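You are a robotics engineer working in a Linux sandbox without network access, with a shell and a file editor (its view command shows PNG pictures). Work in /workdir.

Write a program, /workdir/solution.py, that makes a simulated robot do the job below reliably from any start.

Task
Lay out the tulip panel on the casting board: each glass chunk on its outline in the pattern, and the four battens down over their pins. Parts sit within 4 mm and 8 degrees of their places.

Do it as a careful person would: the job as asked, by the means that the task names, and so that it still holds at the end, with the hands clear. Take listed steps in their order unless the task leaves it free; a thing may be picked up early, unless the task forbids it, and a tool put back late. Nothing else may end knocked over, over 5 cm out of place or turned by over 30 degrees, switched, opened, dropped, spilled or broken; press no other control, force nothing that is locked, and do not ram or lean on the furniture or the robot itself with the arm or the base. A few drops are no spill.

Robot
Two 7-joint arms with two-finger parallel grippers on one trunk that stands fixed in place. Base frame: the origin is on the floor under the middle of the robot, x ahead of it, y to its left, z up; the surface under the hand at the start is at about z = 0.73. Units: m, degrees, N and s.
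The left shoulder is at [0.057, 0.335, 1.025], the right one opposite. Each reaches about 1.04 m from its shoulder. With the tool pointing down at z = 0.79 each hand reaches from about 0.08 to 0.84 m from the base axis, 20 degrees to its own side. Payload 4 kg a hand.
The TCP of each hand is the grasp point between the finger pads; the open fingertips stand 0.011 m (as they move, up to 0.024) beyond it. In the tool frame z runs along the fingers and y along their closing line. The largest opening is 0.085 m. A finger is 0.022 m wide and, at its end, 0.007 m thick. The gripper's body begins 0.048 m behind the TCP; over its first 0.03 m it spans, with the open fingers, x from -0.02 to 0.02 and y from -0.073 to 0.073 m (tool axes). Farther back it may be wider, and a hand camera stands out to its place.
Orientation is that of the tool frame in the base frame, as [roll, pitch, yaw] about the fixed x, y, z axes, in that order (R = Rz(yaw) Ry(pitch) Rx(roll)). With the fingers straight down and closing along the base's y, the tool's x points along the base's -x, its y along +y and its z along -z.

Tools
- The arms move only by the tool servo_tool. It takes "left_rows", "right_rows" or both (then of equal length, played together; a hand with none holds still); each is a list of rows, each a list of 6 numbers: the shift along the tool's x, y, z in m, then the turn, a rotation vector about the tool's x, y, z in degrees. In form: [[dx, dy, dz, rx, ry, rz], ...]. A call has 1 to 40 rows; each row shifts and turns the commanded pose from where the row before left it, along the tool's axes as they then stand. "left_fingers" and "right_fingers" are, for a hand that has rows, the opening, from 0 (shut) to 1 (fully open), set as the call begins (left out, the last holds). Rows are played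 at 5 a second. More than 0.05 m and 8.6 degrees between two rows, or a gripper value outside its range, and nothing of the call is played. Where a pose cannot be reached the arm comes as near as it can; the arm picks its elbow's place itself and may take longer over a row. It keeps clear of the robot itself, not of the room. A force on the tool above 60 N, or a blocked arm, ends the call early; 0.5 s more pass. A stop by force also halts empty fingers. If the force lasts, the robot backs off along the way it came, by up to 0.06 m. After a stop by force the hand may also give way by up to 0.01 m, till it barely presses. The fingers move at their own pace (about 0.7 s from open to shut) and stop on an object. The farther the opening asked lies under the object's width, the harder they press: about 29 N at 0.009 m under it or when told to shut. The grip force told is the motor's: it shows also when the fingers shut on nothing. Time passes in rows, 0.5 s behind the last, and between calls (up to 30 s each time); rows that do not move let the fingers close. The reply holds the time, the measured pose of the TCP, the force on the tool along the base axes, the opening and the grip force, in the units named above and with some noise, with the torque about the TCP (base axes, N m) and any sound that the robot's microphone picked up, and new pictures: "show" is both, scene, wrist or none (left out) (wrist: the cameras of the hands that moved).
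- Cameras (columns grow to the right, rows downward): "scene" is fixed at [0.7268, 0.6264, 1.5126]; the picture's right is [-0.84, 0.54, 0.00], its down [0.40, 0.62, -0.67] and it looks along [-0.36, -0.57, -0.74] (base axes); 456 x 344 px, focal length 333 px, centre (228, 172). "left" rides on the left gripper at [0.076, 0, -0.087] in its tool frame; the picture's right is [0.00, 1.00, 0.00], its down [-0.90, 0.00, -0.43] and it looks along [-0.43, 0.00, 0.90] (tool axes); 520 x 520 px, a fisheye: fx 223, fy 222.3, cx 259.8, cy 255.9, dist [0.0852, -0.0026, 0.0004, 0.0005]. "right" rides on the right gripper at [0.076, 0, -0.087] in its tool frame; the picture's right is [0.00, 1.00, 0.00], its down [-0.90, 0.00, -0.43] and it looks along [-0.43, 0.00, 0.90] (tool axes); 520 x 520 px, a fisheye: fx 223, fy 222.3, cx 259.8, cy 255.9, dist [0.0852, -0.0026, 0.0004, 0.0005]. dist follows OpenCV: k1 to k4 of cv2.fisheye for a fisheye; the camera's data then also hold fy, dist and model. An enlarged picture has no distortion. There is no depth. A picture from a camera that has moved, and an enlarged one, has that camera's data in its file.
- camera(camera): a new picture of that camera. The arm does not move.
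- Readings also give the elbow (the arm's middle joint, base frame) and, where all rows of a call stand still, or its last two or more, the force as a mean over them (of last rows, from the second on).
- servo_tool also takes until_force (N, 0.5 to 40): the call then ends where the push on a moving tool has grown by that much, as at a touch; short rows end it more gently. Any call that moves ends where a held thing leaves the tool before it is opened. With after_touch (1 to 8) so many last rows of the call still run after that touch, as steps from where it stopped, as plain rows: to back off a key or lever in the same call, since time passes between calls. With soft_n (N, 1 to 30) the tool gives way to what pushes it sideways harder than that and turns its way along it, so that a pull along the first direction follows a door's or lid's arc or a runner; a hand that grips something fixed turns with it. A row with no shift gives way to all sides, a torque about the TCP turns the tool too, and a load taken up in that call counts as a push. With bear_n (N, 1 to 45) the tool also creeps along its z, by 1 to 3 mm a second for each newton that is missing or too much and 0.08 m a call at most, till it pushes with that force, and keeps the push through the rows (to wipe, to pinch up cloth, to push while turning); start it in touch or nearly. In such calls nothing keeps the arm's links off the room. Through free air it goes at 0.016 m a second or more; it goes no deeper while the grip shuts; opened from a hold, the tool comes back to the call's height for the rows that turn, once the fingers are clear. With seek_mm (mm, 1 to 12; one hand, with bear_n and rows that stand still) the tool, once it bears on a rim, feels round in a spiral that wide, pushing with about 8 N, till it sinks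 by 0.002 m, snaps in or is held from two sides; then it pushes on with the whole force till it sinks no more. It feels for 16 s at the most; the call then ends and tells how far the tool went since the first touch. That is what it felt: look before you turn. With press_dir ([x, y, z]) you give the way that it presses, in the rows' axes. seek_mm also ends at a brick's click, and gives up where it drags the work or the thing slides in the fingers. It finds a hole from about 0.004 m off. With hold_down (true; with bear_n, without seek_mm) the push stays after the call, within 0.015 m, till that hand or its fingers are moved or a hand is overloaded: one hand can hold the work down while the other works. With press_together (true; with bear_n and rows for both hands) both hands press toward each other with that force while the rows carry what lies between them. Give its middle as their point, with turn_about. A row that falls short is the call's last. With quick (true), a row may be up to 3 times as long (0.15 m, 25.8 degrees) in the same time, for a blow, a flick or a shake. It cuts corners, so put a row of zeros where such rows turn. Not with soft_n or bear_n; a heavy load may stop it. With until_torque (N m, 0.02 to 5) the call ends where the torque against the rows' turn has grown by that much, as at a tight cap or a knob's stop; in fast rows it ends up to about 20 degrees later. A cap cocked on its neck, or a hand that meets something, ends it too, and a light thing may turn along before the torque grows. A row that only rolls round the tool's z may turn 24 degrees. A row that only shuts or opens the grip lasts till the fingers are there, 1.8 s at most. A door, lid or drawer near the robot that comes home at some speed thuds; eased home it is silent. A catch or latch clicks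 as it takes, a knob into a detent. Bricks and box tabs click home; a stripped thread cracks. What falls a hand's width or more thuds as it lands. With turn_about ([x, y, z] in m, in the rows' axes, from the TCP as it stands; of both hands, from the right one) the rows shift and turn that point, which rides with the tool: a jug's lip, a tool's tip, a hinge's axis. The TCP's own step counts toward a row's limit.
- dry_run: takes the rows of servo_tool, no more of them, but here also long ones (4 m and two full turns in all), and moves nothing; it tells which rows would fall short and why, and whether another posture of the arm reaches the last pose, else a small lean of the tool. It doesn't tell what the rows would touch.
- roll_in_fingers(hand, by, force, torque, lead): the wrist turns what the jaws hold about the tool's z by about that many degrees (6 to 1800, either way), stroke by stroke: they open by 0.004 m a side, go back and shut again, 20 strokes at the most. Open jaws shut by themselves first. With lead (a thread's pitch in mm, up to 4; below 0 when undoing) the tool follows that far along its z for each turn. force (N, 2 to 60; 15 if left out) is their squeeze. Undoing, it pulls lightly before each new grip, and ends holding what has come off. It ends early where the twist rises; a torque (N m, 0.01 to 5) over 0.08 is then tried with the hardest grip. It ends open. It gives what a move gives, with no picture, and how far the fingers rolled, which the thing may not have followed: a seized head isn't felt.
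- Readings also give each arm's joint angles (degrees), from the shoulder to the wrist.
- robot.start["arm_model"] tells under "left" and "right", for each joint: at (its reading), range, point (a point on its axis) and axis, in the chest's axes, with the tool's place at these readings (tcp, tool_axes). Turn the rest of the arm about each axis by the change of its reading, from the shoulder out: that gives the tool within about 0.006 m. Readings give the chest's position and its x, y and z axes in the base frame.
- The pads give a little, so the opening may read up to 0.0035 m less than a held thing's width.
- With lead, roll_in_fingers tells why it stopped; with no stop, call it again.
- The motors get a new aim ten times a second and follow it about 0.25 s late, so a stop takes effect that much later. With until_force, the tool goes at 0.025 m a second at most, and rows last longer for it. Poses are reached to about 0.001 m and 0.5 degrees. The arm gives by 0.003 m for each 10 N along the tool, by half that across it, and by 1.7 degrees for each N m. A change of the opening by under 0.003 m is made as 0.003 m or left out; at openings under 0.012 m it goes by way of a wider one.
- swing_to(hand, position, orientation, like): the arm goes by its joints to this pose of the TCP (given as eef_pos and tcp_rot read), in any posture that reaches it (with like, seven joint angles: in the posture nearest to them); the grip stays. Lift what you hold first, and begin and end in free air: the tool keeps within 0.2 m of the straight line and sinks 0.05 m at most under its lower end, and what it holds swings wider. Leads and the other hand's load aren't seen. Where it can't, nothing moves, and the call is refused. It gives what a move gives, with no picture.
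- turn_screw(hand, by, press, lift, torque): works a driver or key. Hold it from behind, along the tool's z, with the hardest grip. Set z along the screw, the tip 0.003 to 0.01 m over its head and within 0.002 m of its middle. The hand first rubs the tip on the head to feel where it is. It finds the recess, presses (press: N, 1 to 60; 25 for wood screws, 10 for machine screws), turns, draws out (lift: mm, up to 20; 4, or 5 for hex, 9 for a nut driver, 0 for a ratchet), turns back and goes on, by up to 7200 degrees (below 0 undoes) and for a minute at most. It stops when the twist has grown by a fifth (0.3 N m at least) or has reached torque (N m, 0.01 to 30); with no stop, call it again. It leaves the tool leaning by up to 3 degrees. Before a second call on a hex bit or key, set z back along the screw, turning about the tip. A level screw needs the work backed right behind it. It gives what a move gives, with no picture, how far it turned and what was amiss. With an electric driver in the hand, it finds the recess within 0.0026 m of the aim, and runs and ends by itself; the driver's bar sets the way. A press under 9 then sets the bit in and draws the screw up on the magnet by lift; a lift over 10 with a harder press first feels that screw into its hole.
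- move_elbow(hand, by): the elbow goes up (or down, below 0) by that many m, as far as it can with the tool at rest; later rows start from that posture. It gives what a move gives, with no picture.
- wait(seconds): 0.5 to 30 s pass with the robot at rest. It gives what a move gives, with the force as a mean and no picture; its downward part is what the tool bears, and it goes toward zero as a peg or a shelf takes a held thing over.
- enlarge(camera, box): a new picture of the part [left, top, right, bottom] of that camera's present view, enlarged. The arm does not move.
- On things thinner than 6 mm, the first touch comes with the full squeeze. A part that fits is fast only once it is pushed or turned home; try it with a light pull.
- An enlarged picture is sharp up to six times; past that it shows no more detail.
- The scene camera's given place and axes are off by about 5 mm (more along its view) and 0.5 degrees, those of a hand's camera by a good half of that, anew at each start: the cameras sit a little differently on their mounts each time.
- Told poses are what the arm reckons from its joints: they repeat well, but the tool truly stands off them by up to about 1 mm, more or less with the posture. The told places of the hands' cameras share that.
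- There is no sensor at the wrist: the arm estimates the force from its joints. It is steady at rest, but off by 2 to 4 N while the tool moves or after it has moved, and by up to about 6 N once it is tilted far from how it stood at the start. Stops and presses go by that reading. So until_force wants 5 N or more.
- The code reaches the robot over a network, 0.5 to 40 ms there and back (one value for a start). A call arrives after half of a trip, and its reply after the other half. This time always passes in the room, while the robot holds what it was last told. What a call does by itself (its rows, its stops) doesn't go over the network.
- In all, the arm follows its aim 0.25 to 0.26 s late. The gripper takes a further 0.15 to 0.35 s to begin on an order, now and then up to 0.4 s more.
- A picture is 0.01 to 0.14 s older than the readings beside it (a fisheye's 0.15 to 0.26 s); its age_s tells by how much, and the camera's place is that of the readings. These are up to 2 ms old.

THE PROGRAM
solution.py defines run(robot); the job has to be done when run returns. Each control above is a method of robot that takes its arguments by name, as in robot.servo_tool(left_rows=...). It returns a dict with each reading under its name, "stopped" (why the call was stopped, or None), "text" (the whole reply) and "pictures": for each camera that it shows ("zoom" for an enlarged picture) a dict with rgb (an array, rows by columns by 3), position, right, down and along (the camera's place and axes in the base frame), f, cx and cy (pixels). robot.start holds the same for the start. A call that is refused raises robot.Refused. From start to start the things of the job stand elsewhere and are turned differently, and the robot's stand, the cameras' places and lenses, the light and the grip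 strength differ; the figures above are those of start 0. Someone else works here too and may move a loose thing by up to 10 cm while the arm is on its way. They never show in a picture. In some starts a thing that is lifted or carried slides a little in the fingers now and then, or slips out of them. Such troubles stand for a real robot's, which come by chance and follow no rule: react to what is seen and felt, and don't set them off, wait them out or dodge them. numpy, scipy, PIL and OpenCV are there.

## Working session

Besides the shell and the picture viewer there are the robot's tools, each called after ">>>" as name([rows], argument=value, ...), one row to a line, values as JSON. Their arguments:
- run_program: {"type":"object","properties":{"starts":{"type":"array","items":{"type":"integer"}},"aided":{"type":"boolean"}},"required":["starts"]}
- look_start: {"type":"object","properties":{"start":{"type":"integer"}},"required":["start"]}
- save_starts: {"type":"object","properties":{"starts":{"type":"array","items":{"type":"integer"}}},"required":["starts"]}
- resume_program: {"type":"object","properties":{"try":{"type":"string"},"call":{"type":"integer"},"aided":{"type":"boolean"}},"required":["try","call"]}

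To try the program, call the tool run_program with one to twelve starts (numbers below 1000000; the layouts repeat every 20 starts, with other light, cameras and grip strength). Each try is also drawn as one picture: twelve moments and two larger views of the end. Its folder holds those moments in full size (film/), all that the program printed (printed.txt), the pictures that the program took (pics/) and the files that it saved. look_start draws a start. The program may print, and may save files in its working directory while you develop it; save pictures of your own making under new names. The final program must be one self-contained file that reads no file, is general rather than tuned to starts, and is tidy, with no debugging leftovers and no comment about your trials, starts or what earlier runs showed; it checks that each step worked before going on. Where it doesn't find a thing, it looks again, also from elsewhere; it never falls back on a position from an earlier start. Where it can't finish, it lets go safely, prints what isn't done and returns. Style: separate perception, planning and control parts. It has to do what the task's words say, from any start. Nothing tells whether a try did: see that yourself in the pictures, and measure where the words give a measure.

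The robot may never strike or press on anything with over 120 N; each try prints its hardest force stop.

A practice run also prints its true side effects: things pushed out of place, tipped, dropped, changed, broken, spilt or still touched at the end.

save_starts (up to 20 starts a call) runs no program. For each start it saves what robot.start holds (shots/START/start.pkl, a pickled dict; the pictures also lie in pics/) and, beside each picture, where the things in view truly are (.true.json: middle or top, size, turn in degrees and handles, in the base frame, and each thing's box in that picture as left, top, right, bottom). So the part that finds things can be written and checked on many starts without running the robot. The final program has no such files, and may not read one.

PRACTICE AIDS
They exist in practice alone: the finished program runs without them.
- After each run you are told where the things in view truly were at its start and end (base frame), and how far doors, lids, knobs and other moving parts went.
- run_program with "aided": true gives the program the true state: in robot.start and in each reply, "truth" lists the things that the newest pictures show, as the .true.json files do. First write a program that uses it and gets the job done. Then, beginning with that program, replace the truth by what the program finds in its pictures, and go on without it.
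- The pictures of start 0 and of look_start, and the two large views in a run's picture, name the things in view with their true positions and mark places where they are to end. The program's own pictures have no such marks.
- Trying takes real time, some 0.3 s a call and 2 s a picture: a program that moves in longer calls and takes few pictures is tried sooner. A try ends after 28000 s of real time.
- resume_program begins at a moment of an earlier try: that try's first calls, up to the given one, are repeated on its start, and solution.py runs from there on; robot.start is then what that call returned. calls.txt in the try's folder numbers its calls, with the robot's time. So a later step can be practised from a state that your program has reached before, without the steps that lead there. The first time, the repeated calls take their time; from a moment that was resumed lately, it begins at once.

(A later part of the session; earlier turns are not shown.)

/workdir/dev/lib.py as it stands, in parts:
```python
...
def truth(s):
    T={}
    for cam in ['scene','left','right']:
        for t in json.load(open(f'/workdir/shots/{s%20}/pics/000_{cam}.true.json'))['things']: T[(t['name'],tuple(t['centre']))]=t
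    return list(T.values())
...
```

```bash
cd /workdir; ls; ls dev src runs; wc -l src/* dev/*.py; cat src/a_model.py
```

```text
dev
pics
runs
shots
solution.py
src
start0
view
dev:
__pycache__
ba.pkl
ba.py
ex.py
g1.py
geo.py
kin.py
lib.py
mont.py
o1.py
pins.py
sol.py
t_board.py
tile.py

runs:
002_start4
003_start0
004_start0
005_start0
006_start0
007_start0

src:
a_model.py
b_view.py
  252 src/a_model.py
  249 src/b_view.py
   85 dev/ba.py
   35 dev/ex.py
   23 dev/g1.py
   29 dev/geo.py
   36 dev/kin.py
   22 dev/lib.py
   22 dev/mont.py
   11 dev/o1.py
   18 dev/pins.py
  501 dev/sol.py
   23 dev/t_board.py
    8 dev/tile.py
 1314 total
"""Lay out the tulip panel: ten glass chunks on their outlines, then four battens over their pins.

The file has five parts: the shapes of the job, perception, planning, control, and the job itself.
Lengths are in metres and angles in radians unless a name says otherwise. A pose is a 4 x 4 matrix;
most helpers also take stacks of poses or points.
"""
from dataclasses import dataclass, field
from itertools import product

import cv2
import numpy as np
from scipy.optimize import least_squares
from scipy.spatial import ConvexHull
from scipy.spatial.transform import Rotation

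MM = 0.001
DEG = np.pi / 180
UP = np.array([0.0, 0.0, 1.0])
HANDS = ("left", "right")


# ======================================================================================
# Shapes: poses, convex solids, the panel, its parts and the gripper
# ======================================================================================

def pose(position=(0, 0, 0), rotvec=(0, 0, 0)):
    """The pose, or stack of poses, with this origin and rotation vector."""
    position, rotvec = np.broadcast_arrays(np.asarray(position, float), np.asarray(rotvec, float))
    out = np.zeros(position.shape[:-1] + (4, 4))
    turn = Rotation.from_rotvec(rotvec.reshape(-1, 3).copy()).as_matrix()
    out[..., :3, :3] = turn.reshape(position.shape + (3,))
    out[..., :3, 3] = position
    out[..., 3, 3] = 1
    return out


def frame(origin, x_axis, y_axis):
    """The pose whose x and y axes point (as nearly as they can) the given ways."""
    x_axis = unit(np.asarray(x_axis, float))
    z_axis = unit(np.cross(x_axis, y_axis))
    out = pose(origin)
    out[:3, :3] = np.column_stack([x_axis, np.cross(z_axis, x_axis), z_axis])
    return out


def inverse(poses):
    return np.linalg.inv(poses)


def carry(poses, points):
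    """Points (n, 3) given in a frame, or in each of a stack of frames, in the outer frame."""
    return points @ np.swapaxes(poses[..., :3, :3], -1, -2) + poses[..., None, :3, 3]


def shifted(poses, offset):
    """The poses moved by an offset along the outer frame's axes."""
    out = np.array(poses)
    out[..., :3, 3] += offset
    return out


def turned(poses, rotvec):
    """The poses turned where they stand, about the outer frame's axes."""
    out = pose(rotvec=rotvec) @ poses
    out[..., :3, 3] = poses[..., :3, 3]
    return out


def rotvec_of(poses):
    turn = poses[..., :3, :3]
    return Rotation.from_matrix(turn.reshape(-1, 3, 3)).as_rotvec().reshape(turn.shape[:-1])


def angle_between(a, b):
    return np.linalg.norm(rotvec_of(inverse(a) @ b), axis=-1)


def yaw_of(poses):
    return np.arctan2(poses[..., 1, 0], poses[..., 0, 0])


def unit(vectors):
    return vectors / np.maximum(np.linalg.norm(vectors, axis=-1, keepdims=True), 1e-12)


def wrapped(angle):
    return (angle + np.pi) % (2 * np.pi) - np.pi


def at_height(points, z):
    return np.column_stack([points, np.full(len(points), z)])


def rectangle(length, width):
    return np.array([(-1, -1), (1, -1), (1, 1), (-1, 1)]) * (length / 2, width / 2)


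def along_polygon(corners, spacing, trim=0.0):
    """Evenly spaced points on an anticlockwise polygon's sides, with the outward normals."""
    points, normals = [], []
    for a, b in zip(corners, np.roll(corners, -1, 0)):
        length = np.linalg.norm(b - a)
        way = (b - a) / length
        count = max(2, int((length - 2 * trim) / spacing) + 1)
        points.append(a + np.linspace(trim, length - trim, count)[:, None] * way)
        normals.append(np.tile([way[1], -way[0]], (count, 1)))
    return np.vstack(points), np.vstack(normals)


class Prism:
    """A convex solid: an anticlockwise polygon drawn out along z from `low` to `high`."""

    def __init__(self, outline, low, high):
        self.outline = outline = np.asarray(outline, float)
        n = len(outline)
        self.corners = np.vstack([at_height(outline, low), at_height(outline, high)])
        ways = unit(np.roll(outline, -1, 0) - outline)
        sides = at_height(ways[:, ::-1] * (1, -1), 0)
        self.normals = np.vstack([sides, -UP, UP])
        self.offsets = (self.corners @ self.normals.T).max(0)
        # Each edge as (corner, corner, face, face).
        self.edges = np.array([edge for i, j in zip(range(n), np.roll(range(n), -1)) for edge in
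                               ((i, j, i, n), (n + i, n + j, i, n + 1), (j, n + j, i, j))])
        # Planes that touch the edges keep `distance` from shrinking round sharp corners.
        bevels = unit(self.normals[self.edges[:, 2]] + self.normals[self.edges[:, 3]])
        self._planes = np.vstack([self.normals, bevels])
        self._reach = (self.corners @ self._planes.T).max(0)

    def distance(self, points):
        """How far the points lie outside (below zero: inside); never more than the true gap."""
        return (points @ self._planes.T - self._reach).max(-1)

    def edge_points(self, spacing):
        ends = self.corners[self.edges[:, :2]]
        return np.vstack([np.linspace(a, b, int(np.linalg.norm(b - a) / spacing) + 2)
                          for a, b in ends])

    def hides(self, eye, points, margin):
        """Which of the points lie behind or in the solid, grown by `margin`, seen from `eye`."""
        start = self._planes @ eye - self._reach - margin
        rate = (points - eye) @ self._planes.T
        crossing = -start / np.where(np.abs(rate) < 1e-12, 1e-12, rate)
        enters = np.where(rate < 0, crossing, 0).max(-1)
        leaves = np.where(rate >= 0, crossing, 1).min(-1)
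        return enters < leaves


def box(x_range, y_range, z_range):
    (x0, x1), (y0, y1) = sorted(x_range), sorted(y_range)
    return Prism([(x0, y0), (x1, y0), (x1, y1), (x0, y1)], *sorted(z_range))


# The panel. The board's frame has its origin in the middle of the top face and the tulip upright
# along y. The outlines are in millimetres.
OUTLINES = {
    "pink": [(-31, 12), (-31, 48), (-57, 78), (-57, 24)],
    "orange": [(31, 12), (57, 24), (57, 78), (31, 48)],
    "red": [(-16, 12), (16, 12), (16, 60), (0, 78), (-16, 60)],
    "blue": [(-102, 14), (-72, 32), (-72, 78), (-102, 78)],
    "yellow": [(88 + 17.5 * np.cos(a), 60 + 17.5 * np.sin(a))
               for a in np.arange(22.5, 360, 45) * DEG],
    "cream": [(-10, -78), (10, -62), (10, -3), (-10, -3)],
    "green": [(-25, -48), (-25, -18), (-70, 0), (-98, -2), (-80, -26)],
    "teal": [(25, -48), (76, -24), (92, 12), (66, 2), (25, -18)],
    "brown": [(-102, -78), (-28, -78), (-44, -55), (-102, -55)],
    "purple": [(28, -78), (102, -78), (102, -49), (54, -49)],
}
TABLE_Z = 0.73
TRAY_HEIGHT = 10 * MM
BOARD_HEIGHT = 18 * MM
BOARD = Prism(rectangle(288 * MM, 236 * MM), -BOARD_HEIGHT, 0)
PIN_HEIGHT = 16 * MM
PIN = Prism(rectangle(6 * MM, 6 * MM), 0, PIN_HEIGHT)
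GLASS_HEIGHT = 22 * MM
BATTEN_WIDTH, BATTEN_HEIGHT, HOLE_RADIUS = 20 * MM, 24 * MM, 3.75 * MM


class Kind:
    """A sort of part. Its frame sits at its centre of mass, with z up as it lies on the board."""

    def __init__(self, name, colour, outline, height, places, symmetries=(), holes=()):
        self.name, self.colour, self.height = name, colour, height
        self.solid = Prism(outline, -height / 2, height / 2)
        self.places = [shifted(place, UP * height / 2) for place in places]
        self.symmetries = pose(rotvec=[(0, 0, 0), *symmetries])
        self.holes = np.array(holes, float).reshape(-1, 3)
        self.is_batten = len(holes) > 0
        self.radius = np.linalg.norm(self.solid.corners, axis=1).max()

    def nearest_alike(self, lies, other):
        """Of the poses that look the same as `lies`, the one turned most like `other`."""
        alike = lies @ self.symmetries
        return alike[np.argmin(angle_between(alike, other))]

    def apart(self, a, b):
        """The distance and the angle between two poses of the part."""
        return np.linalg.norm(a[:3, 3] - b[:3, 3]), angle_between(self.nearest_alike(a, b), b)


def glass_kind(colour):
    outline = np.array(OUTLINES[colour], float)
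    moments = cv2.moments(outline.astype(np.float32))
    centre = np.array([moments["m10"], moments["m01"]]) / moments["m00"]
    symmetries = []
    if colour == "yellow":
        symmetries = [UP * a for a in np.arange(45, 360, 45) * DEG]
        symmetries += [(np.pi * np.cos(a), np.pi * np.sin(a), 0) for a in np.arange(8) * np.pi / 8]
    elif colour == "red":
        symmetries = [(0, np.pi, 0)]
    return Kind(colour + " chunk", colour, (outline - centre) * MM, GLASS_HEIGHT,
                [pose([*centre * MM, 0])], symmetries)


def batten_kind(name, length, hole, middle, yaw):
    places = [pose(side * np.array([*middle, 0]), UP * yaw) for side in (1, -1)]
    return Kind(name, "wood", rectangle(length, BATTEN_WIDTH), BATTEN_HEIGHT, places,
                np.eye(3) * np.pi, [(-hole, 0, 0), (hole, 0, 0)])


CHUNKS = [glass_kind(colour) for colour in OUTLINES]
BATTENS = [batten_kind("long batten", 264 * MM, 100 * MM, (0, 97 * MM), 0),
           batten_kind("short batten", 172 * MM, 55 * MM, (122 * MM, 0), np.pi / 2)]
PIN_FEET = np.vstack([carry(place, kind.holes) * (1, 1, 0)
                      for kind in BATTENS for place in kind.places])

# The gripper, in the tool frame.
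FULL_OPENING = 85.3 * MM
PAD_WIDTH, PAD_LENGTH, PAD_THICKNESS = 22 * MM, 37 * MM, 7.5 * MM
CAMERA_ON_TOOL = frame((0.076, 0, -0.087), (0, 1, 0), (-0.902, 0, -0.431))


def tip_reach(opening):
    """How far the fingertips stand beyond the TCP: they swing on links."""
    link = 57.2 * MM
    return 24 * MM - link * (1 - np.sqrt(1 - (opening / 2 / link - 0.092) ** 2))


def gripper_solids(opening):
    """The fingers (four boxes a side, from the tip back) and the rest of the hand, as boxes."""
    tip, inner = tip_reach(opening), opening / 2
    fingers = []
    for side in (-1, 1):
        for half_width, y0, y1, z0, z1 in ((11, 0, 7.5, 0, 38), (8, 7, 13.2, 5.8, 40),
                                           (15, 0, 22, 39, 46), (19, -2, 38, 44, 74)):
            fingers.append(box((-half_width * MM, half_width * MM),
                               (side * (inner + y0 * MM), side * (inner + y1 * MM)),
                               (tip - z0 * MM, tip - z1 * MM)))
    body = [box(*np.array(ranges) * MM) for ranges in (
        [(-20, 20), (-73, 73), (-100, -48)], [(-55, 38), (-40, 40), (-145, -82)],
        [(38, 101), (-18, 18), (-125, -80)], [(-46, 88), (-50, 50), (-180, -140)],
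        [(-46, 46), (-46, 46), (-330, -180)])]
    return fingers, body
```

```bash
cd /workdir; cat src/b_view.py; cat dev/lib.py; cat dev/ex.py; cat dev/kin.py
```

```text
# ======================================================================================
# Perception
# ======================================================================================

class View:
    """One picture of a hand's camera, with its lens and its place in the base frame."""

    def __init__(self, picture, tool, opening, camera):
        self.rgb = picture["rgb"]
        self.size = np.array(self.rgb.shape[1::-1])
        self.focal = np.array([picture["f"], picture.get("fy", picture["f"])])
        self.centre = np.array([picture["cx"], picture["cy"]])
        self.bend = picture["dist"] if picture.get("model") == "fisheye" else None
        self.told = frame(picture["position"], picture["right"], picture["down"])
        self.tool, self.opening, self.camera = tool, opening, camera
        self.cache = {}

    @property
    def pose(self):
        return self.told @ self.camera.mount

    @property
    def eye(self):
        return self.pose[:3, 3]

    def _stretch(self, angle):
        return 1 + angle ** 2 * np.polyval(self.bend[::-1], angle ** 2)

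    def project(self, points):
        own = (points - self.eye) @ self.pose[:3, :3]
        if self.bend is None:
            return own[..., :2] / np.maximum(own[..., 2:], 1e-3) * self.focal + self.centre
        off = np.maximum(np.linalg.norm(own[..., :2], axis=-1, keepdims=True), 1e-9)
        angle = np.arctan2(off, own[..., 2:])
        return own[..., :2] / off * angle * self._stretch(angle) * self.focal + self.centre

    def rays(self, pixels):
        flat = (pixels - self.centre) / self.focal
        if self.bend is None:
            own = np.concatenate([flat, np.ones_like(flat[..., :1])], -1)
        else:
            off = angle = np.maximum(np.linalg.norm(flat, axis=-1, keepdims=True), 1e-9)
            for _ in range(10):
                angle = off / self._stretch(angle)
            own = np.concatenate([flat / off * np.sin(angle), np.cos(angle)], -1)
        return unit(own) @ self.pose[:3, :3].T

    def on_level(self, pixels, z):
        """Where the sight lines through the pixels meet the height z."""
        rays = self.rays(pixels)
        return self.eye + rays * (z - self.eye[2]) / np.minimum(rays[..., 2:], -1e-3)

    def pixel_size(self, point):
        return np.linalg.norm(point - self.eye) / self.focal[0]

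    def shadow(self, points):
        """The mask of the convex hull of the points, as seen in this picture."""
        mask = np.zeros(self.rgb.shape[:2], np.uint8)
        pixels = np.clip(self.project(points), -2000, 2000)
        cv2.fillConvexPoly(mask, cv2.convexHull(np.round(pixels).astype(np.int32)), 1)
        return mask

    @property
    def clear(self):
        """1 where the picture shows the room; 0 on the hand itself and outside the lens's circle."""
        if "clear" not in self.cache:
            fingers, body = gripper_solids(self.opening)
            blocked = np.zeros(self.rgb.shape[:2], np.uint8)
            for solid in fingers + body[:1]:
                blocked |= self.shadow(carry(self.tool, solid.edge_points(10 * MM)))
            rim = 2 * round(self.focal[0] / 150) + 1
            blocked = cv2.dilate(blocked, np.ones((rim, rim), np.uint8))
            if self.bend is not None:
                rows, columns = np.indices(blocked.shape)
                blocked |= np.hypot(columns - self.centre[0], rows - self.centre[1]) > 252
            self.cache["clear"] = 1 - blocked.astype(np.float32)
        return self.cache["clear"]

    def shows(self, points):
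        return sample(self.clear, self.project(points)) > 0.99


@dataclass
class Camera:
    """What is learnt about a hand's camera: how it sits on its mount, and what white looks like."""
    mount: np.ndarray = field(default_factory=pose)
    white: np.ndarray = field(default_factory=lambda: np.ones(3))


def sample(image, pixels):
    """The image's values at sub-pixel places; zero outside it."""
    grid = pixels.reshape(-1, pixels.shape[-2] if pixels.ndim > 2 else 1, 2).astype(np.float32)
    values = cv2.remap(image, grid, None, cv2.INTER_LINEAR)
    return values.reshape(pixels.shape[:-1] + image.shape[2:])


def peak_places(response):
    """The sub-sample place and the height of the highest peak in each row."""
    rows = np.arange(len(response))
    best = np.clip(response.argmax(1), 1, response.shape[1] - 2)
    before, top, after = (response[rows, best + k] for k in (-1, 0, 1))
    curve = np.minimum(before - 2 * top + after, -1e-9)
    is_peak = (top >= before) & (top >= after)
    return best + np.clip((before - after) / (2 * curve), -1, 1), np.where(is_peak, top, 0)


def level_grid(low, high, step, z):
    """The middles of the cells of a level map, as (rows along y, columns along x, 3)."""
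    x, y = np.meshgrid(np.arange(low[0], high[0], step), np.arange(low[1], high[1], step))
    return np.dstack([x, y, np.full_like(x, z)])


# ---- The casting board ----------------------------------------------------------------

WORK_AREA = np.array([(0.12, -0.80), (0.95, 0.70)])
PRINT_COLOURS = {"red": (225, 110, 125), "pink": (240, 170, 195), "orange": (240, 165, 105),
                 "blue": (100, 150, 225), "yellow": (235, 210, 110), "green": (150, 210, 125),
                 "teal": (110, 205, 205), "cream": (235, 230, 210), "brown": (200, 150, 120),
                 "purple": (185, 150, 225)}


def search_board(view):
    """The rough pose of the board, from matching its print in all turns, and how well it fits."""
    step = 4 * MM

    def features(rgb):
        rgb = cv2.GaussianBlur(rgb.astype(np.float32), (0, 0), 1.0) + 10
        total = rgb.sum(2)
        return np.dstack([(rgb[..., 0] - rgb[..., 1]) / total, (rgb[..., 2] - rgb[..., 1]) / total,
                          0.08 * np.log(total)])

    grid = level_grid(*WORK_AREA, step, TABLE_Z + BOARD_HEIGHT)
    seen = features(sample(view.rgb, view.project(grid)))
    half = 30
    best = (-1.0, None)
    for yaw in np.arange(0, 360, 5) * DEG:
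        drawn = np.full((2 * half + 1, 2 * half + 1, 3), 222, np.uint8)
        for colour, outline in OUTLINES.items():
            corners = carry(pose(rotvec=UP * yaw), at_height(outline, 0))[:, :2] * MM / step + half
            cv2.fillConvexPoly(drawn, np.round(corners * 16).astype(np.int32),
                               PRINT_COLOURS[colour], cv2.LINE_AA, 4)
        match = cv2.matchTemplate(seen, features(drawn)[3:-3, 3:-3], cv2.TM_CCOEFF_NORMED)
        row, column = np.unravel_index(match.argmax(), match.shape)
        if match[row, column] > best[0]:
            best = (match[row, column], pose(grid[row + half - 3, column + half - 3], UP * yaw))
    return best[1], best[0]


def board_marks():
    """Points on the printed lines and on the rim of the board, with their normals."""
    printed = [along_polygon(np.array(o) * MM, 5 * MM, 3.5 * MM) for o in OUTLINES.values()]
    rim = along_polygon(BOARD.outline, 5 * MM, 8 * MM)
    points, normals = (at_height(np.vstack([m[k] for m in printed + [rim]]), 0) for k in (0, 1))
    return points, normals, np.arange(len(points)) >= len(points) - len(rim[0])


MARK_POINTS, MARK_NORMALS, MARK_ON_RIM = board_marks()


def find_marks(view, board, usable, reach):
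    """Look across each usable mark for its dark line or its edge; gives indices and sight lines."""
    step, side = 0.2 * MM, 9
    count = int(reach / step) + side + 2
    across = np.arange(-count, count + 1) * step
    index = np.flatnonzero(usable)
    lines = MARK_POINTS[index, None] + across[:, None] * MARK_NORMALS[index, None]
    pixels = view.project(carry(board, lines))
    bright = sample(view.rgb.max(2).astype(np.float32), pixels)
    bright = cv2.GaussianBlur(bright, (11, 1), 1.5)
    inner, middle, outer = bright[:, :-2 * side], bright[:, side:-side], bright[:, 2 * side:]
    line = np.minimum(inner, outer) - middle
    edge = bright[:, side - 3:-side - 3] - bright[:, side + 3:3 - side]
    place, height = peak_places(np.where(MARK_ON_RIM[index, None], 2 * edge, line))
    found = (height > 0.12 * bright.max(1) + 4) & (sample(view.clear, pixels).min(1) > 0.99)
    index, offset = index[found], (place[found] + side - count) * step
    spots = carry(board, MARK_POINTS[index] + offset[:, None] * MARK_NORMALS[index])
    return index, unit(spots - view.eye)


def track_board(view, board, covers=(), reaches=(5 * MM, 2 * MM, 1.2 * MM), level=True):
    """The board's pose as this view sees it, from a guess a few millimetres off; or None.

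    `covers` are (solid, pose) pairs that may hide marks. With `level` the guess's height and tilt
    are trusted about as far as the arm's readings are.
    """
    spots = carry(board, MARK_POINTS)
    usable = view.shows(spots)
    eye = carry(inverse(board), view.eye[None])[0]
    usable &= ~MARK_ON_RIM | (((MARK_POINTS - eye) * MARK_NORMALS).sum(1) > 0)
    usable &= unit(eye - MARK_POINTS)[:, 2] > 0.45
    for solid, lies in [*covers, *((PIN, board @ pose(foot)) for foot in PIN_FEET)]:
        local = carry(inverse(lies), np.vstack([view.eye, spots]))
        usable &= ~solid.hides(local[0], local[1:], 3 * MM)
    if usable.sum() < 30:
        return None
    stiffness = np.array([0.02, 0.02, 1, 0.3, 0.3, 0.01]) * (0.25 if level else 0.01)
    scale = np.array([MM] * 3 + [0.005] * 3)
    change = np.zeros(6)

    def moved(x):
        return board @ pose(x[:3] * scale[:3], x[3:] * scale[3:])

    for reach in reaches:
        index, rays = find_marks(view, moved(change), usable, reach)
        if len(index) < 25:
            return None

        def misses(x):
            back = inverse(moved(x))
            start, ways = carry(back, view.eye[None]), rays @ back[:3, :3].T
            hits = start - ways * start[:, 2:] / ways[:, 2:]
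            return ((hits - MARK_POINTS[index]) * MARK_NORMALS[index]).sum(1) / MM

        change = least_squares(lambda x: np.r_[misses(x), stiffness * x], change,
                               loss="cauchy", f_scale=reach / MM / 4, max_nfev=15).x
    good = index[np.abs(misses(change)) < 0.5]
    spread = np.linalg.eigvalsh(MARK_NORMALS[good, :2].T @ MARK_NORMALS[good, :2])[0]
    if len(good) < 0.5 * usable.sum() or spread < 6:
        return None
    return moved(change)


def paper_white(view, board):
    """The colour of the bare paper in this view, scaled to a mean of 1."""
    spots = carry(board, along_polygon(rectangle(0.226, 0.176), 5 * MM)[0] @ np.eye(2, 3))
    colours = sample(view.rgb, view.project(spots[view.shows(spots)])).astype(float)
    white = np.median(colours / np.maximum(colours.mean(1, keepdims=True), 1), axis=0)
    return white / white.mean()


def fit_mount(views, boards):
    """The camera's error on its mount and the board's pose, from sightings in several postures."""
    in_camera = np.array([inverse(view.pose) @ board for view, board in zip(views, boards)])
    told = np.array([view.told for view in views])

    def unpack(x):
        board = pose([*boards[0][:2, 3] + x[6:8] * MM, TABLE_Z + BOARD_HEIGHT + x[8] * MM],
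                     UP * (yaw_of(boards[0]) + x[9] * DEG))
        return pose(x[:3] * MM, x[3:6] * DEG), board

    def misses(x):
        mount, board = unpack(x)
        error = inverse(told @ mount) @ board @ inverse(in_camera)
        return np.r_[error[:, :3, 3].ravel() / (0.4 * MM), rotvec_of(error).ravel() / (0.1 * DEG),
                     x[:3] / 3, x[3:6] / 0.4, x[8] / 0.7]

    return unpack(least_squares(misses, np.zeros(10), loss="soft_l1", f_scale=2).x)
import glob,types,pickle,json,sys,time
import numpy as np, cv2
np.set_printoptions(precision=2,suppress=True,linewidth=170)
def source(): return ''.join(open(f).read() for f in sorted(glob.glob('/workdir/src/*.py')))
open('/workdir/dev/sol.py','w').write(source())
sys.path.insert(0,'/workdir/dev')
import sol as S
from scipy.spatial.transform import Rotation as Rot
def tool_of(r,h): return S.pose(r[h+'_eef_pos'],Rot.from_euler('xyz',r[h+'_tcp_rot'],degrees=True).as_rotvec())
def mkview(r,h,cam,key=None,rr=None):
    rr=rr or r
    return S.View(r['pictures'][key or h],tool_of(rr,h),rr[h+'_grip_width'],cam)
def truth(s):
    T={}
    for cam in ['scene','left','right']:
        for t in json.load(open(f'/workdir/shots/{s%20}/pics/000_{cam}.true.json'))['things']: T[(t['name'],tuple(t['centre']))]=t
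    return list(T.values())
def grid(ims,cols):
    ims=list(ims)
    while len(ims)%cols: ims.append(np.zeros_like(ims[0]))
    return np.vstack([np.hstack(ims[i:i+cols]) for i in range(0,len(ims),cols)])
def save(name,im): cv2.imwrite('/workdir/view/'+name+'.png',np.ascontiguousarray(im[...,::-1]))
import numpy as np, pickle, os, sys, time
from geo import *
def pose(r,h):
    return np.array(r[h+'_eef_pos']), Rot.from_euler('xyz',r[h+'_tcp_rot'],degrees=True)
def down(yaw,pitch=0,roll=0):
    return Rot.from_euler('z',yaw,degrees=True)*Rot.from_euler('xyz',[180,0,180],degrees=True)*Rot.from_euler('y',pitch,degrees=True)*Rot.from_euler('x',roll,degrees=True)
class Ex:
    def __init__(s,robot):
        s.robot=robot; s.LOG=[('start',robot.start)]; s.cmd={h:pose(robot.start,h) for h in ('left','right')}; s.last={}; s.r=robot.start
    def keep(s,tag,r):
        s.LOG.append((tag,r)); return r
    def move(s,h,p,R,tag='move',hold=0,step=0.045,**kw):
        p0,R0=s.cmd[h]; p=np.array(p,float)
        rv=(R0.inv()*R).as_rotvec()
        n=int(max(1,np.ceil(np.linalg.norm(p-p0)/step),np.ceil(np.degrees(np.linalg.norm(rv))/8)))
        rows=[]
        for i in range(n):
            Ri=R0*Rot.from_rotvec(rv*i/n)
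            rows.append(list(Ri.inv().apply((p-p0)/n))+list(np.degrees(rv/n)))
        rows+= [[0]*6]*hold
        r=s.robot.servo_tool(**{h+'_rows':rows},**kw)
        s.cmd[h]=(p,R); s.r=r
        pm,Rm=pose(r,h)
        if r['stopped'] or np.linalg.norm(pm-p)>0.004 or (Rm*R.inv()).magnitude()>0.03: s.cmd[h]=(pm,Rm); print('RESYNC',r['text'][:300])
        print(tag,h,p.round(4),'err mm',np.round((pm-p)*1000,1),'deg',np.round((Rm*R.inv()).as_rotvec(degrees=True),2),r['stopped'],r['time'],r[h+'_joint angles'],r[h+'_ft_force'],r[h+'_grip_width'])
        if h in r['pictures']: s.last[h]=r['pictures'][h]
        return s.keep(tag,r)
    def zoom(s,h,X,half,tag='zoom'):
        u,v=np.clip(project(s.last[h],X),half,520-half)
        return s.keep(tag,s.robot.enlarge(camera=h,box=[int(u-half),int(v-half),int(u+half),int(v+half)]))
    def over(s,h,X,yaw,pitch,dist,tag):
        R=down(yaw,pitch)
        cam=X-R.apply([-0.43,0,0.9])*dist
        return s.move(h,cam-R.apply([0.076,0,-0.087]),R,tag=tag,show='wrist',hold=1)
    def save(s): pickle.dump(s.LOG,open('log.pkl','wb'))
import pickle,sys
sys.path.insert(0,'dev')
from geo import *
np.set_printoptions(precision=1,suppress=True,linewidth=170)
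class Chain:
    def __init__(s,m,chest):
        s.at=np.radians(m['at']); s.range=np.radians(m['range']); s.point=np.array(m['point'])+chest
        a=np.array(m['axis']); s.axis=a/np.linalg.norm(a,axis=1)[:,None]
        s.tcp=np.array(m['tcp'])+chest; s.R=Rot.from_matrix(np.array(m['tool_axes']).T).as_matrix()
    def fk(s,q):
        R=np.eye(3); t=np.zeros(3); A=[];P=[]
        for i in range(7):
            A.append(R@s.axis[i]); P.append(R@s.point[i]+t)
            Q=Rot.from_rotvec(s.axis[i]*(q[i]-s.at[i])).as_matrix()
            t=t+R@(s.point[i]-Q@s.point[i]); R=R@Q
        p=R@s.tcp+t; A=np.array(A);P=np.array(P)
        return p,R@s.R,np.vstack([np.cross(A,p-P).T,A.T]),P
if __name__=='__main__':
    L=pickle.load(open('/workdir/runs/005_start0/log.pkl','rb'))
    st=L[0][1]
    for h in ('right','left'):
        c=Chain(st['arm_model'][h],np.array(st['chest position']))
        prev=st
        for t,r in L:
            if h+'_eef_pos' not in r: continue
            if np.abs(np.array(r[h+'_joint angles'])-prev[h+'_joint angles']).max()<3: continue
            q=np.radians(prev[h+'_joint angles']); p0,R0,_,_=c.fk(q)
            p1=np.array(r[h+'_eef_pos']); R1=Rot.from_euler('xyz',r[h+'_tcp_rot'],degrees=True)
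            pf,Rf,J,P=c.fk(np.radians(r[h+'_joint angles']))
            rv=(R1*Rot.from_matrix(R0).inv()).as_rotvec()
            for k in list(np.linspace(0,1,21))+[1,1]:
                p,R,J,_=c.fk(q)
                e=np.r_[p0+(p1-p0)*k-p,(Rot.from_rotvec(rv*k)*Rot.from_matrix(R0)*Rot.from_matrix(R).inv()).as_rotvec()]
                q=q+np.linalg.pinv(J)@e
            print(h,'fk err',(pf-p1)*1000,'real',np.array(r[h+'_joint angles']),'pred-real',np.degrees(q)-r[h+'_joint angles'])
            prev=r
```

View /workdir/start0/pics/000_scene.png

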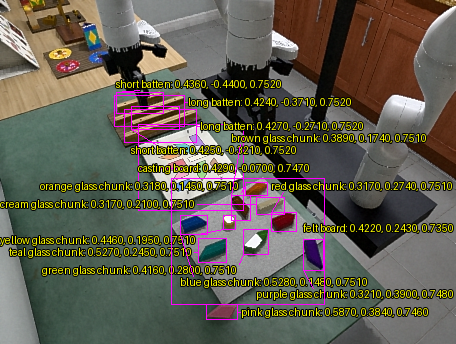

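```bash
cd /workdir; cat dev/ba.py; cat dev/geo.py; cat dev/t_board.py; ls view | head -100; python -c "
import sys; sys.path.insert(0,'dev')
from lib import *
for s in range(20):
    T=truth(s)
    print(s,[ (t['name'][:14],np.round(t['centre'][:2],2).tolist()) for t in T if 'board' in t['name']])
print(truth(0))
"
```

```text
import pickle,sys
sys.path.insert(0,'dev')
from geo import *
from scipy.optimize import least_squares
from scipy.ndimage import map_coordinates
np.set_printoptions(precision=2,suppress=True,linewidth=150)
P={'red':[(-16,12),(16,12),(16,60),(0,78),(-16,60)],
'pink':[(-31,12),(-31,48),(-57,78),(-57,24)],
'orange':[(31,12),(57,24),(57,78),(31,48)],
'blue':[(-102,14),(-72,32),(-72,78),(-102,78)],
'yellow':[(88.5+17.3*np.cos(a),60+17.3*np.sin(a)) for a in np.radians(22.5+45*np.arange(8))],
'green':[(-25,-48),(-25,-18),(-70,0),(-98,-2),(-80,-26)],
'teal':[(25,-48),(77,-24),(92,12),(66,2),(25,-18)],
'cream':[(-10,-78),(10,-63),(10,-3),(-10,-3)],
'brown':[(-102,-78),(-28,-78),(-44,-55),(-102,-55)],
'purple':[(28,-78),(102,-78),(102,-49),(54,-49)]}
V=np.vstack([np.array(v,float) for v in P.values()])/1000
E=[];k=0
for v in P.values():
    E+=[(k+i,k+(i+1)%len(v)) for i in range(len(v))]; k+=len(v)
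E=np.array(E)
S=[(e,t) for e,(a,b) in enumerate(E) for t in np.linspace(0.2,0.8,max(3,int(np.linalg.norm(V[a]-V[b])/0.004)))]
se=np.array([s[0] for s in S]); st=np.array([s[1] for s in S])
L=pickle.load(open('/workdir/runs/005_start0/log.pkl','rb'))
views=[]
for i,(t,r) in enumerate(L):
    if t=='boardzoom':
        h='left' if 'left' in L[i-1][1]['pictures'] else 'right'
        views.append((h,r['pictures']['zoom'],L[i-1][1]))
Rb=Rot.from_euler('z',-94,degrees=True); tb=np.array([0.429,-0.07,0.746])
def orth(A):
    u,s,vt=np.linalg.svd(A); return u@vt
poses=[(Rb.inv().apply(p['position']-tb),Rb.inv().as_matrix()@orth(axes(p))) for h,p,r in views]
def pts(V):
    a,b=V[E[se,0]],V[E[se,1]]; d=b-a; n=np.stack([d[:,1],-d[:,0]],1)/np.linalg.norm(d,axis=1)[:,None]
    return a+d*st[:,None],n
def meas(p,pose,V,rng):
    x,n=pts(V); s=np.arange(-rng-0.002,rng+0.002,0.0001)
    X=x[:,None]+n[:,None]*s[None,:,None]; X=np.concatenate([X,np.zeros(X.shape[:2]+(1,))],-1)
    uv=project(p,X,*pose); g=p['rgb'].max(2).astype(float)
    pr=map_coordinates(g,[uv[...,1],uv[...,0]],order=1,cval=0)
    w=16
    resp=np.minimum(pr[:,:-2*w],pr[:,2*w:])-pr[:,w:-w]
    j=resp.argmax(1)+w; ok=resp.max(1)>35
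    out=np.zeros(len(x))
    for i in np.where(ok)[0]:
        seg=pr[i,j[i]-w:j[i]+w+1]; m=seg[w-4:w+5].min()
        lo=(seg[0]+m)/2; hi=(seg[-1]+m)/2
        a=np.where(seg[:w]>lo)[0]; b=np.where(seg[w:]>hi)[0]
        if len(a)==0 or len(b)==0: ok[i]=False; continue
        a=a[-1]; b=b[0]+w
        ua=a+(seg[a]-lo)/(seg[a]-seg[a+1]+1e-9); ub=b-(seg[b]-hi)/(seg[b]-seg[b-1]+1e-9)
        out[i]=s[j[i]-w]+(ua+ub)/2*0.0001
    X=x+n*out[:,None]
    return ok,rays(p,project(p,np.c_[X,np.zeros(len(X))],*pose),np.eye(3))
def res(pose,V,ok,d):
    x,n=pts(V); D=d[ok]@pose[1].T; X=pose[0]-D*(pose[0][2]/D[:,2])[:,None]
    return ((X[:,:2]-x[ok])*n[ok]).sum(1)*1000
def upd(pose,q): return pose[0]+q[:3],Rot.from_rotvec(q[3:]).as_matrix()@pose[1]
for it,rng in enumerate([0.006,0.003,0.0015,0.001,0.001]):
    M=[meas(v[1],po,V,rng) for v,po in zip(views,poses)]
    for i in range(len(views)):
        q=least_squares(lambda q:res(upd(poses[i],q),V,*M[i]),np.zeros(6),loss='cauchy',f_scale=rng*300,x_scale=1e-3).x
        poses[i]=upd(poses[i],q)
    if it>=2:
        V0=V.copy()
        f=lambda v:np.concatenate([res(po,V0+v.reshape(-1,2),*m) for po,m in zip(poses,M)])
        V=V0+least_squares(f,np.zeros(V.size),loss='cauchy',f_scale=0.2,x_scale=1e-3).x.reshape(-1,2)
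    print([ (int(m[0].sum()),round(float(np.median(abs(res(po,V,*m)))),3)) for po,m in zip(poses,M)])
k=0
for n,v in P.items(): print(n,(V[k:k+len(v)]*1000).round(2).tolist()); k+=len(v)
pickle.dump((views,poses),open('dev/ba.pkl','wb'))
for h in ('right','left'):
    I=[i for i,v in enumerate(views) if v[0]==h]
    def f(q):
        out=[]
        B=Rot.from_rotvec([q[10],q[11],0])*Rot.from_euler('z',q[9])*Rb
        for i in I:
            p=views[i][1]; A=orth(axes(p)); pos=p['position']+A@q[:3]; A=A@Rot.from_rotvec(q[3:6]).as_matrix()
            out.append(np.r_[(B.apply(poses[i][0])+tb+q[6:9]-pos)*1000,Rot.from_matrix(B.as_matrix()@poses[i][1]@A.T).as_rotvec()*200])
        return np.concatenate(out)
    s=least_squares(f,np.zeros(12),x_scale=1e-3); q=s.x
    print(h,'cam t',q[:3]*1000,'rot',np.degrees(q[3:6]),'board',q[6:9]*1000,np.degrees(q[9:]))
    print(np.sqrt(np.diag(np.linalg.inv(s.jac.T@s.jac)))*1000*np.std(s.fun))
    print(s.fun.reshape(-1,6))
import numpy as np, cv2
from scipy.spatial.transform import Rotation as Rot
def axes(p): return np.array([p['right'],p['down'],p['along']],float).T
def project(p,X,pos=None,A=None):
    pos=np.array(p['position']) if pos is None else pos; A=axes(p) if A is None else A
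    c=(np.asarray(X,float)-pos)@A
    if p.get('model')=='fisheye':
        r=np.hypot(c[...,0],c[...,1]); th=np.arctan2(r,c[...,2]); k=p['dist']; t2=th*th
        d=th*(1+t2*(k[0]+t2*(k[1]+t2*(k[2]+t2*k[3]))))/np.maximum(r,1e-12)
        return np.stack([p['f']*c[...,0]*d+p['cx'],p['fy']*c[...,1]*d+p['cy']],-1)
    return np.stack([p['f']*c[...,0]/c[...,2]+p['cx'],p['f']*c[...,1]/c[...,2]+p['cy']],-1)
def rays(p,uv,A=None):
    A=axes(p) if A is None else A
    uv=np.asarray(uv,float)
    x=(uv[...,0]-p['cx'])/p['f']; y=(uv[...,1]-p['cy'])/p.get('fy',p['f'])
    if p.get('model')=='fisheye':
        d=np.hypot(x,y); th=d.copy(); k=p['dist']
        for _ in range(12):
            t2=th*th; th=d/(1+t2*(k[0]+t2*(k[1]+t2*(k[2]+t2*k[3]))))
        s=np.sin(th)/np.maximum(d,1e-12); c=np.stack([x*s,y*s,np.cos(th)],-1)
    else:
        c=np.stack([x,y,np.ones_like(x)],-1); c/=np.linalg.norm(c,axis=-1,keepdims=True)
    return c@A.T
def ortho(p,z,c,yaw,w,h,res):
    u,v=np.meshgrid((np.arange(w)-(w-1)/2)*res,-(np.arange(h)-(h-1)/2)*res)
    a=np.radians(yaw)
    X=np.stack([c[0]+u*np.cos(a)-v*np.sin(a),c[1]+u*np.sin(a)+v*np.cos(a),np.full_like(u,z)],-1)
    m=project(p,X).astype(np.float32)
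    return cv2.remap(p['rgb'],m[...,0],m[...,1],cv2.INTER_CUBIC)
from lib import *
for s in range(20):
    d=pickle.load(open(f'/workdir/shots/{s}/start.pkl','rb'))
    tb=[t for t in truth(s) if t['name']=='casting board'][0]
    for h in ('left','right'):
        v=mkview(d,h,S.Camera()); t=time.time()
        b,sc=S.search_board(v); t1=time.time()
        b2=S.track_board(v,b,reaches=(0.007,0.003,0.0015))
        f=lambda b:None if b is None else ((b[:3,3]-tb['centre'])*1000,round(float(np.degrees(S.wrapped(S.yaw_of(b)-np.radians(tb['yaw'])))),1))
        print(s,h,round(float(sc),2),f(b),f(b2),S.paper_white(v,b),round(t1-t,2),round(time.time()-t1,2))
L=pickle.load(open('/workdir/runs/005_start0/log.pkl','rb'))
B=S.pose([0.429,-0.07,0.748],[0,0,np.radians(-93.8)])
for h in ('right','left'):
  for key in (h,'zoom'):
    cam=S.Camera(); V=[];Bs=[]
    for i,(t,r) in enumerate(L):
        if t=='boardzoom' and h in L[i-1][1]['pictures']:
            v=mkview(r if key=='zoom' else L[i-1][1],h,cam,key,L[i-1][1]); b=S.track_board(v,B,level=False)
            if key==h: x=S.inverse(v.tool)@v.told; print(x[:3,3]*1000,np.degrees(S.rotvec_of(S.inverse(S.CAMERA_ON_TOOL)@x)))
            if b is not None: V.append(v);Bs.append(b)
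    m,b=S.fit_mount(V,Bs); print(h,key,len(V),m[:3,3]*1000,np.degrees(S.rotvec_of(m)),b[:3,3]*1000,np.degrees(S.yaw_of(b)))
    cam.mount=m
    print(np.array([np.r_[(x[:3,3]-b[:3,3])*1000,np.degrees(S.rotvec_of(S.inverse(b)@x))] for x in [S.track_board(v,b) for v in V]]).std(0))
a.png
b.png
m_left_0.png
m_left_1.png
m_right_0.png
m_right_1.png
m_scene_0.png
m_scene_1.png
0 [('casting board', [0.43, -0.07]), ('felt board', [0.42, 0.24])]
1 [('casting board', [0.49, -0.0]), ('felt board', [0.48, 0.3])]
2 [('casting board', [0.49, -0.06]), ('felt board', [0.46, 0.25])]
3 [('casting board', [0.41, 0.03]), ('felt board', [0.38, 0.34])]
4 [('casting board', [0.45, -0.12]), ('felt board', [0.48, 0.2])]
5 [('casting board', [0.42, -0.09]), ('felt board', [0.43, 0.24])]
6 [('casting board', [0.49, -0.02]), ('felt board', [0.48, 0.3])]
7 [('casting board', [0.54, -0.16]), ('felt board', [0.53, 0.14])]
8 [('casting board', [0.52, -0.08]), ('felt board', [0.53, 0.24])]
9 [('casting board', [0.45, -0.07]), ('felt board', [0.44, 0.25])]
10 [('casting board', [0.45, -0.17]), ('felt board', [0.42, 0.14])]
11 [('casting board', [0.36, -0.02]), ('felt board', [0.38, 0.3])]
12 [('casting board', [0.43, -0.07]), ('felt board', [0.42, 0.25])]
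13 [('casting board', [0.55, -0.12]), ('felt board', [0.53, 0.2])]
14 [('casting board', [0.44, -0.11]), ('felt board', [0.44, 0.19])]
15 [('casting board', [0.48, -0.1]), ('felt board', [0.48, 0.24])]
16 [('casting board', [0.47, -0.06]), ('felt board', [0.48, 0.25])]
17 [('casting board', [0.43, -0.17]), ('felt board', [0.43, 0.14])]
18 [('casting board', [0.46, -0.06]), ('felt board', [0.48, 0.25])]
19 [('casting board', [0.49, -0.05]), ('felt board', [0.47, 0.24])]
[{'name': 'casting board', 'centre': [0.429, -0.07, 0.747], 'size': [0.288, 0.236, 0.034], 'yaw': -94.0, 'tilt': 0, 'foot_top_z': [0.73, 0.764], 'box': [170, 54, 400, 220]}, {'name': 'long batten', 'centre': [0.427, -0.271, 0.752], 'size': [0.264, 0.02, 0.024], 'yaw': 178.0, 'tilt': 0, 'foot_top_z': [0.74, 0.764], 'box': [109, 45, 185, 224]}, {'name': 'long batten', 'centre': [0.424, -0.371, 0.752], 'size': [0.264, 0.02, 0.024], 'yaw': 178.0, 'tilt': 0, 'foot_top_z': [0.74, 0.764], 'box': [52, 50, 144, 226]}, {'name': 'short batten', 'centre': [0.425, -0.321, 0.752], 'size': [0.172, 0.02, 0.024], 'yaw': 178.0, 'tilt': 0, 'foot_top_z': [0.74, 0.764], 'box': [90, 79, 152, 199]}, {'name': 'short batten', 'centre': [0.436, -0.44, 0.752], 'size': [0.172, 0.02, 0.024], 'yaw': -3.0, 'tilt': 0, 'foot_top_z': [0.74, 0.764], 'box': [38, 97, 102, 211]}, {'name': 'red glass chunk', 'centre': [0.317, 0.274, 0.751], 'size': [0.032, 0.066, 0.022], 'yaw': 83.0, 'tilt': 0, 'foot_top_z': [0.74, 0.762], 'box': [444, 69, 492, 128]}, {'name': 'pink glass chunk', 'centre': [0.587, 0.384, 0.746], 'size': [0.026, 0.066, 0.022], 'yaw': -127.0, 'tilt': 30, 'foot_top_z': [0.73, 0.762], 'box': [464, 222, 491, 254]}, {'name': 'orange glass chunk', 'centre': [0.318, 0.145, 0.751], 'size': [0.026, 0.066, 0.022], 'yaw': -79.0, 'tilt': 0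, 'foot_top_z': [0.74, 0.762], 'box': [393, 52, 437, 110]}, {'name': 'cream glass chunk', 'centre': [0.317, 0.21, 0.751], 'size': [0.02, 0.075, 0.022], 'yaw': -96.0, 'tilt': 0, 'foot_top_z': [0.74, 0.762], 'box': [418, 58, 472, 123]}, {'name': 'green glass chunk', 'centre': [0.416, 0.28, 0.751], 'size': [0.073, 0.048, 0.022], 'yaw': 37.0, 'tilt': 0, 'foot_top_z': [0.74, 0.762], 'box': [450, 123, 484, 181]}, {'name': 'teal glass chunk', 'centre': [0.527, 0.245, 0.751], 'size': [0.067, 0.06, 0.022], 'yaw': -34.0, 'tilt': 0, 'foot_top_z': [0.74, 0.762], 'box': [430, 182, 459, 233]}, {'name': 'yellow glass chunk', 'centre': [0.446, 0.195, 0.751], 'size': [0.032, 0.032, 0.022], 'yaw': -83.0, 'tilt': 0, 'foot_top_z': [0.74, 0.762], 'box': [418, 149, 444, 174]}, {'name': 'blue glass chunk', 'centre': [0.528, 0.148, 0.751], 'size': [0.03, 0.064, 0.022], 'yaw': -98.0, 'tilt': 0, 'foot_top_z': [0.74, 0.762], 'box': [385, 186, 420, 226]}, {'name': 'brown glass chunk', 'centre': [0.389, 0.174, 0.751], 'size': [0.074, 0.023, 0.022], 'yaw': 90.0, 'tilt': 0, 'foot_top_z': [0.74, 0.762], 'box': [400, 112, 445, 139]}, {'name': 'purple glass chunk', 'centre': [0.321, 0.39, 0.748], 'size': [0.074, 0.029, 0.022], 'yaw': -116.0, 'tilt': 11, 'foot_top_z': [0.73, 0.766], 'box': [487, 91, 521, 135]}, {'name': 'felt board', 'centre': [0.422, 0.243, 0.735], 'size': [0.262, 0.315, 0.01], 'yaw': -89.0, 'tilt': 0, 'foot_top_z': [0.73, 0.74], 'box': [348, 37, 530, 239]}]
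```

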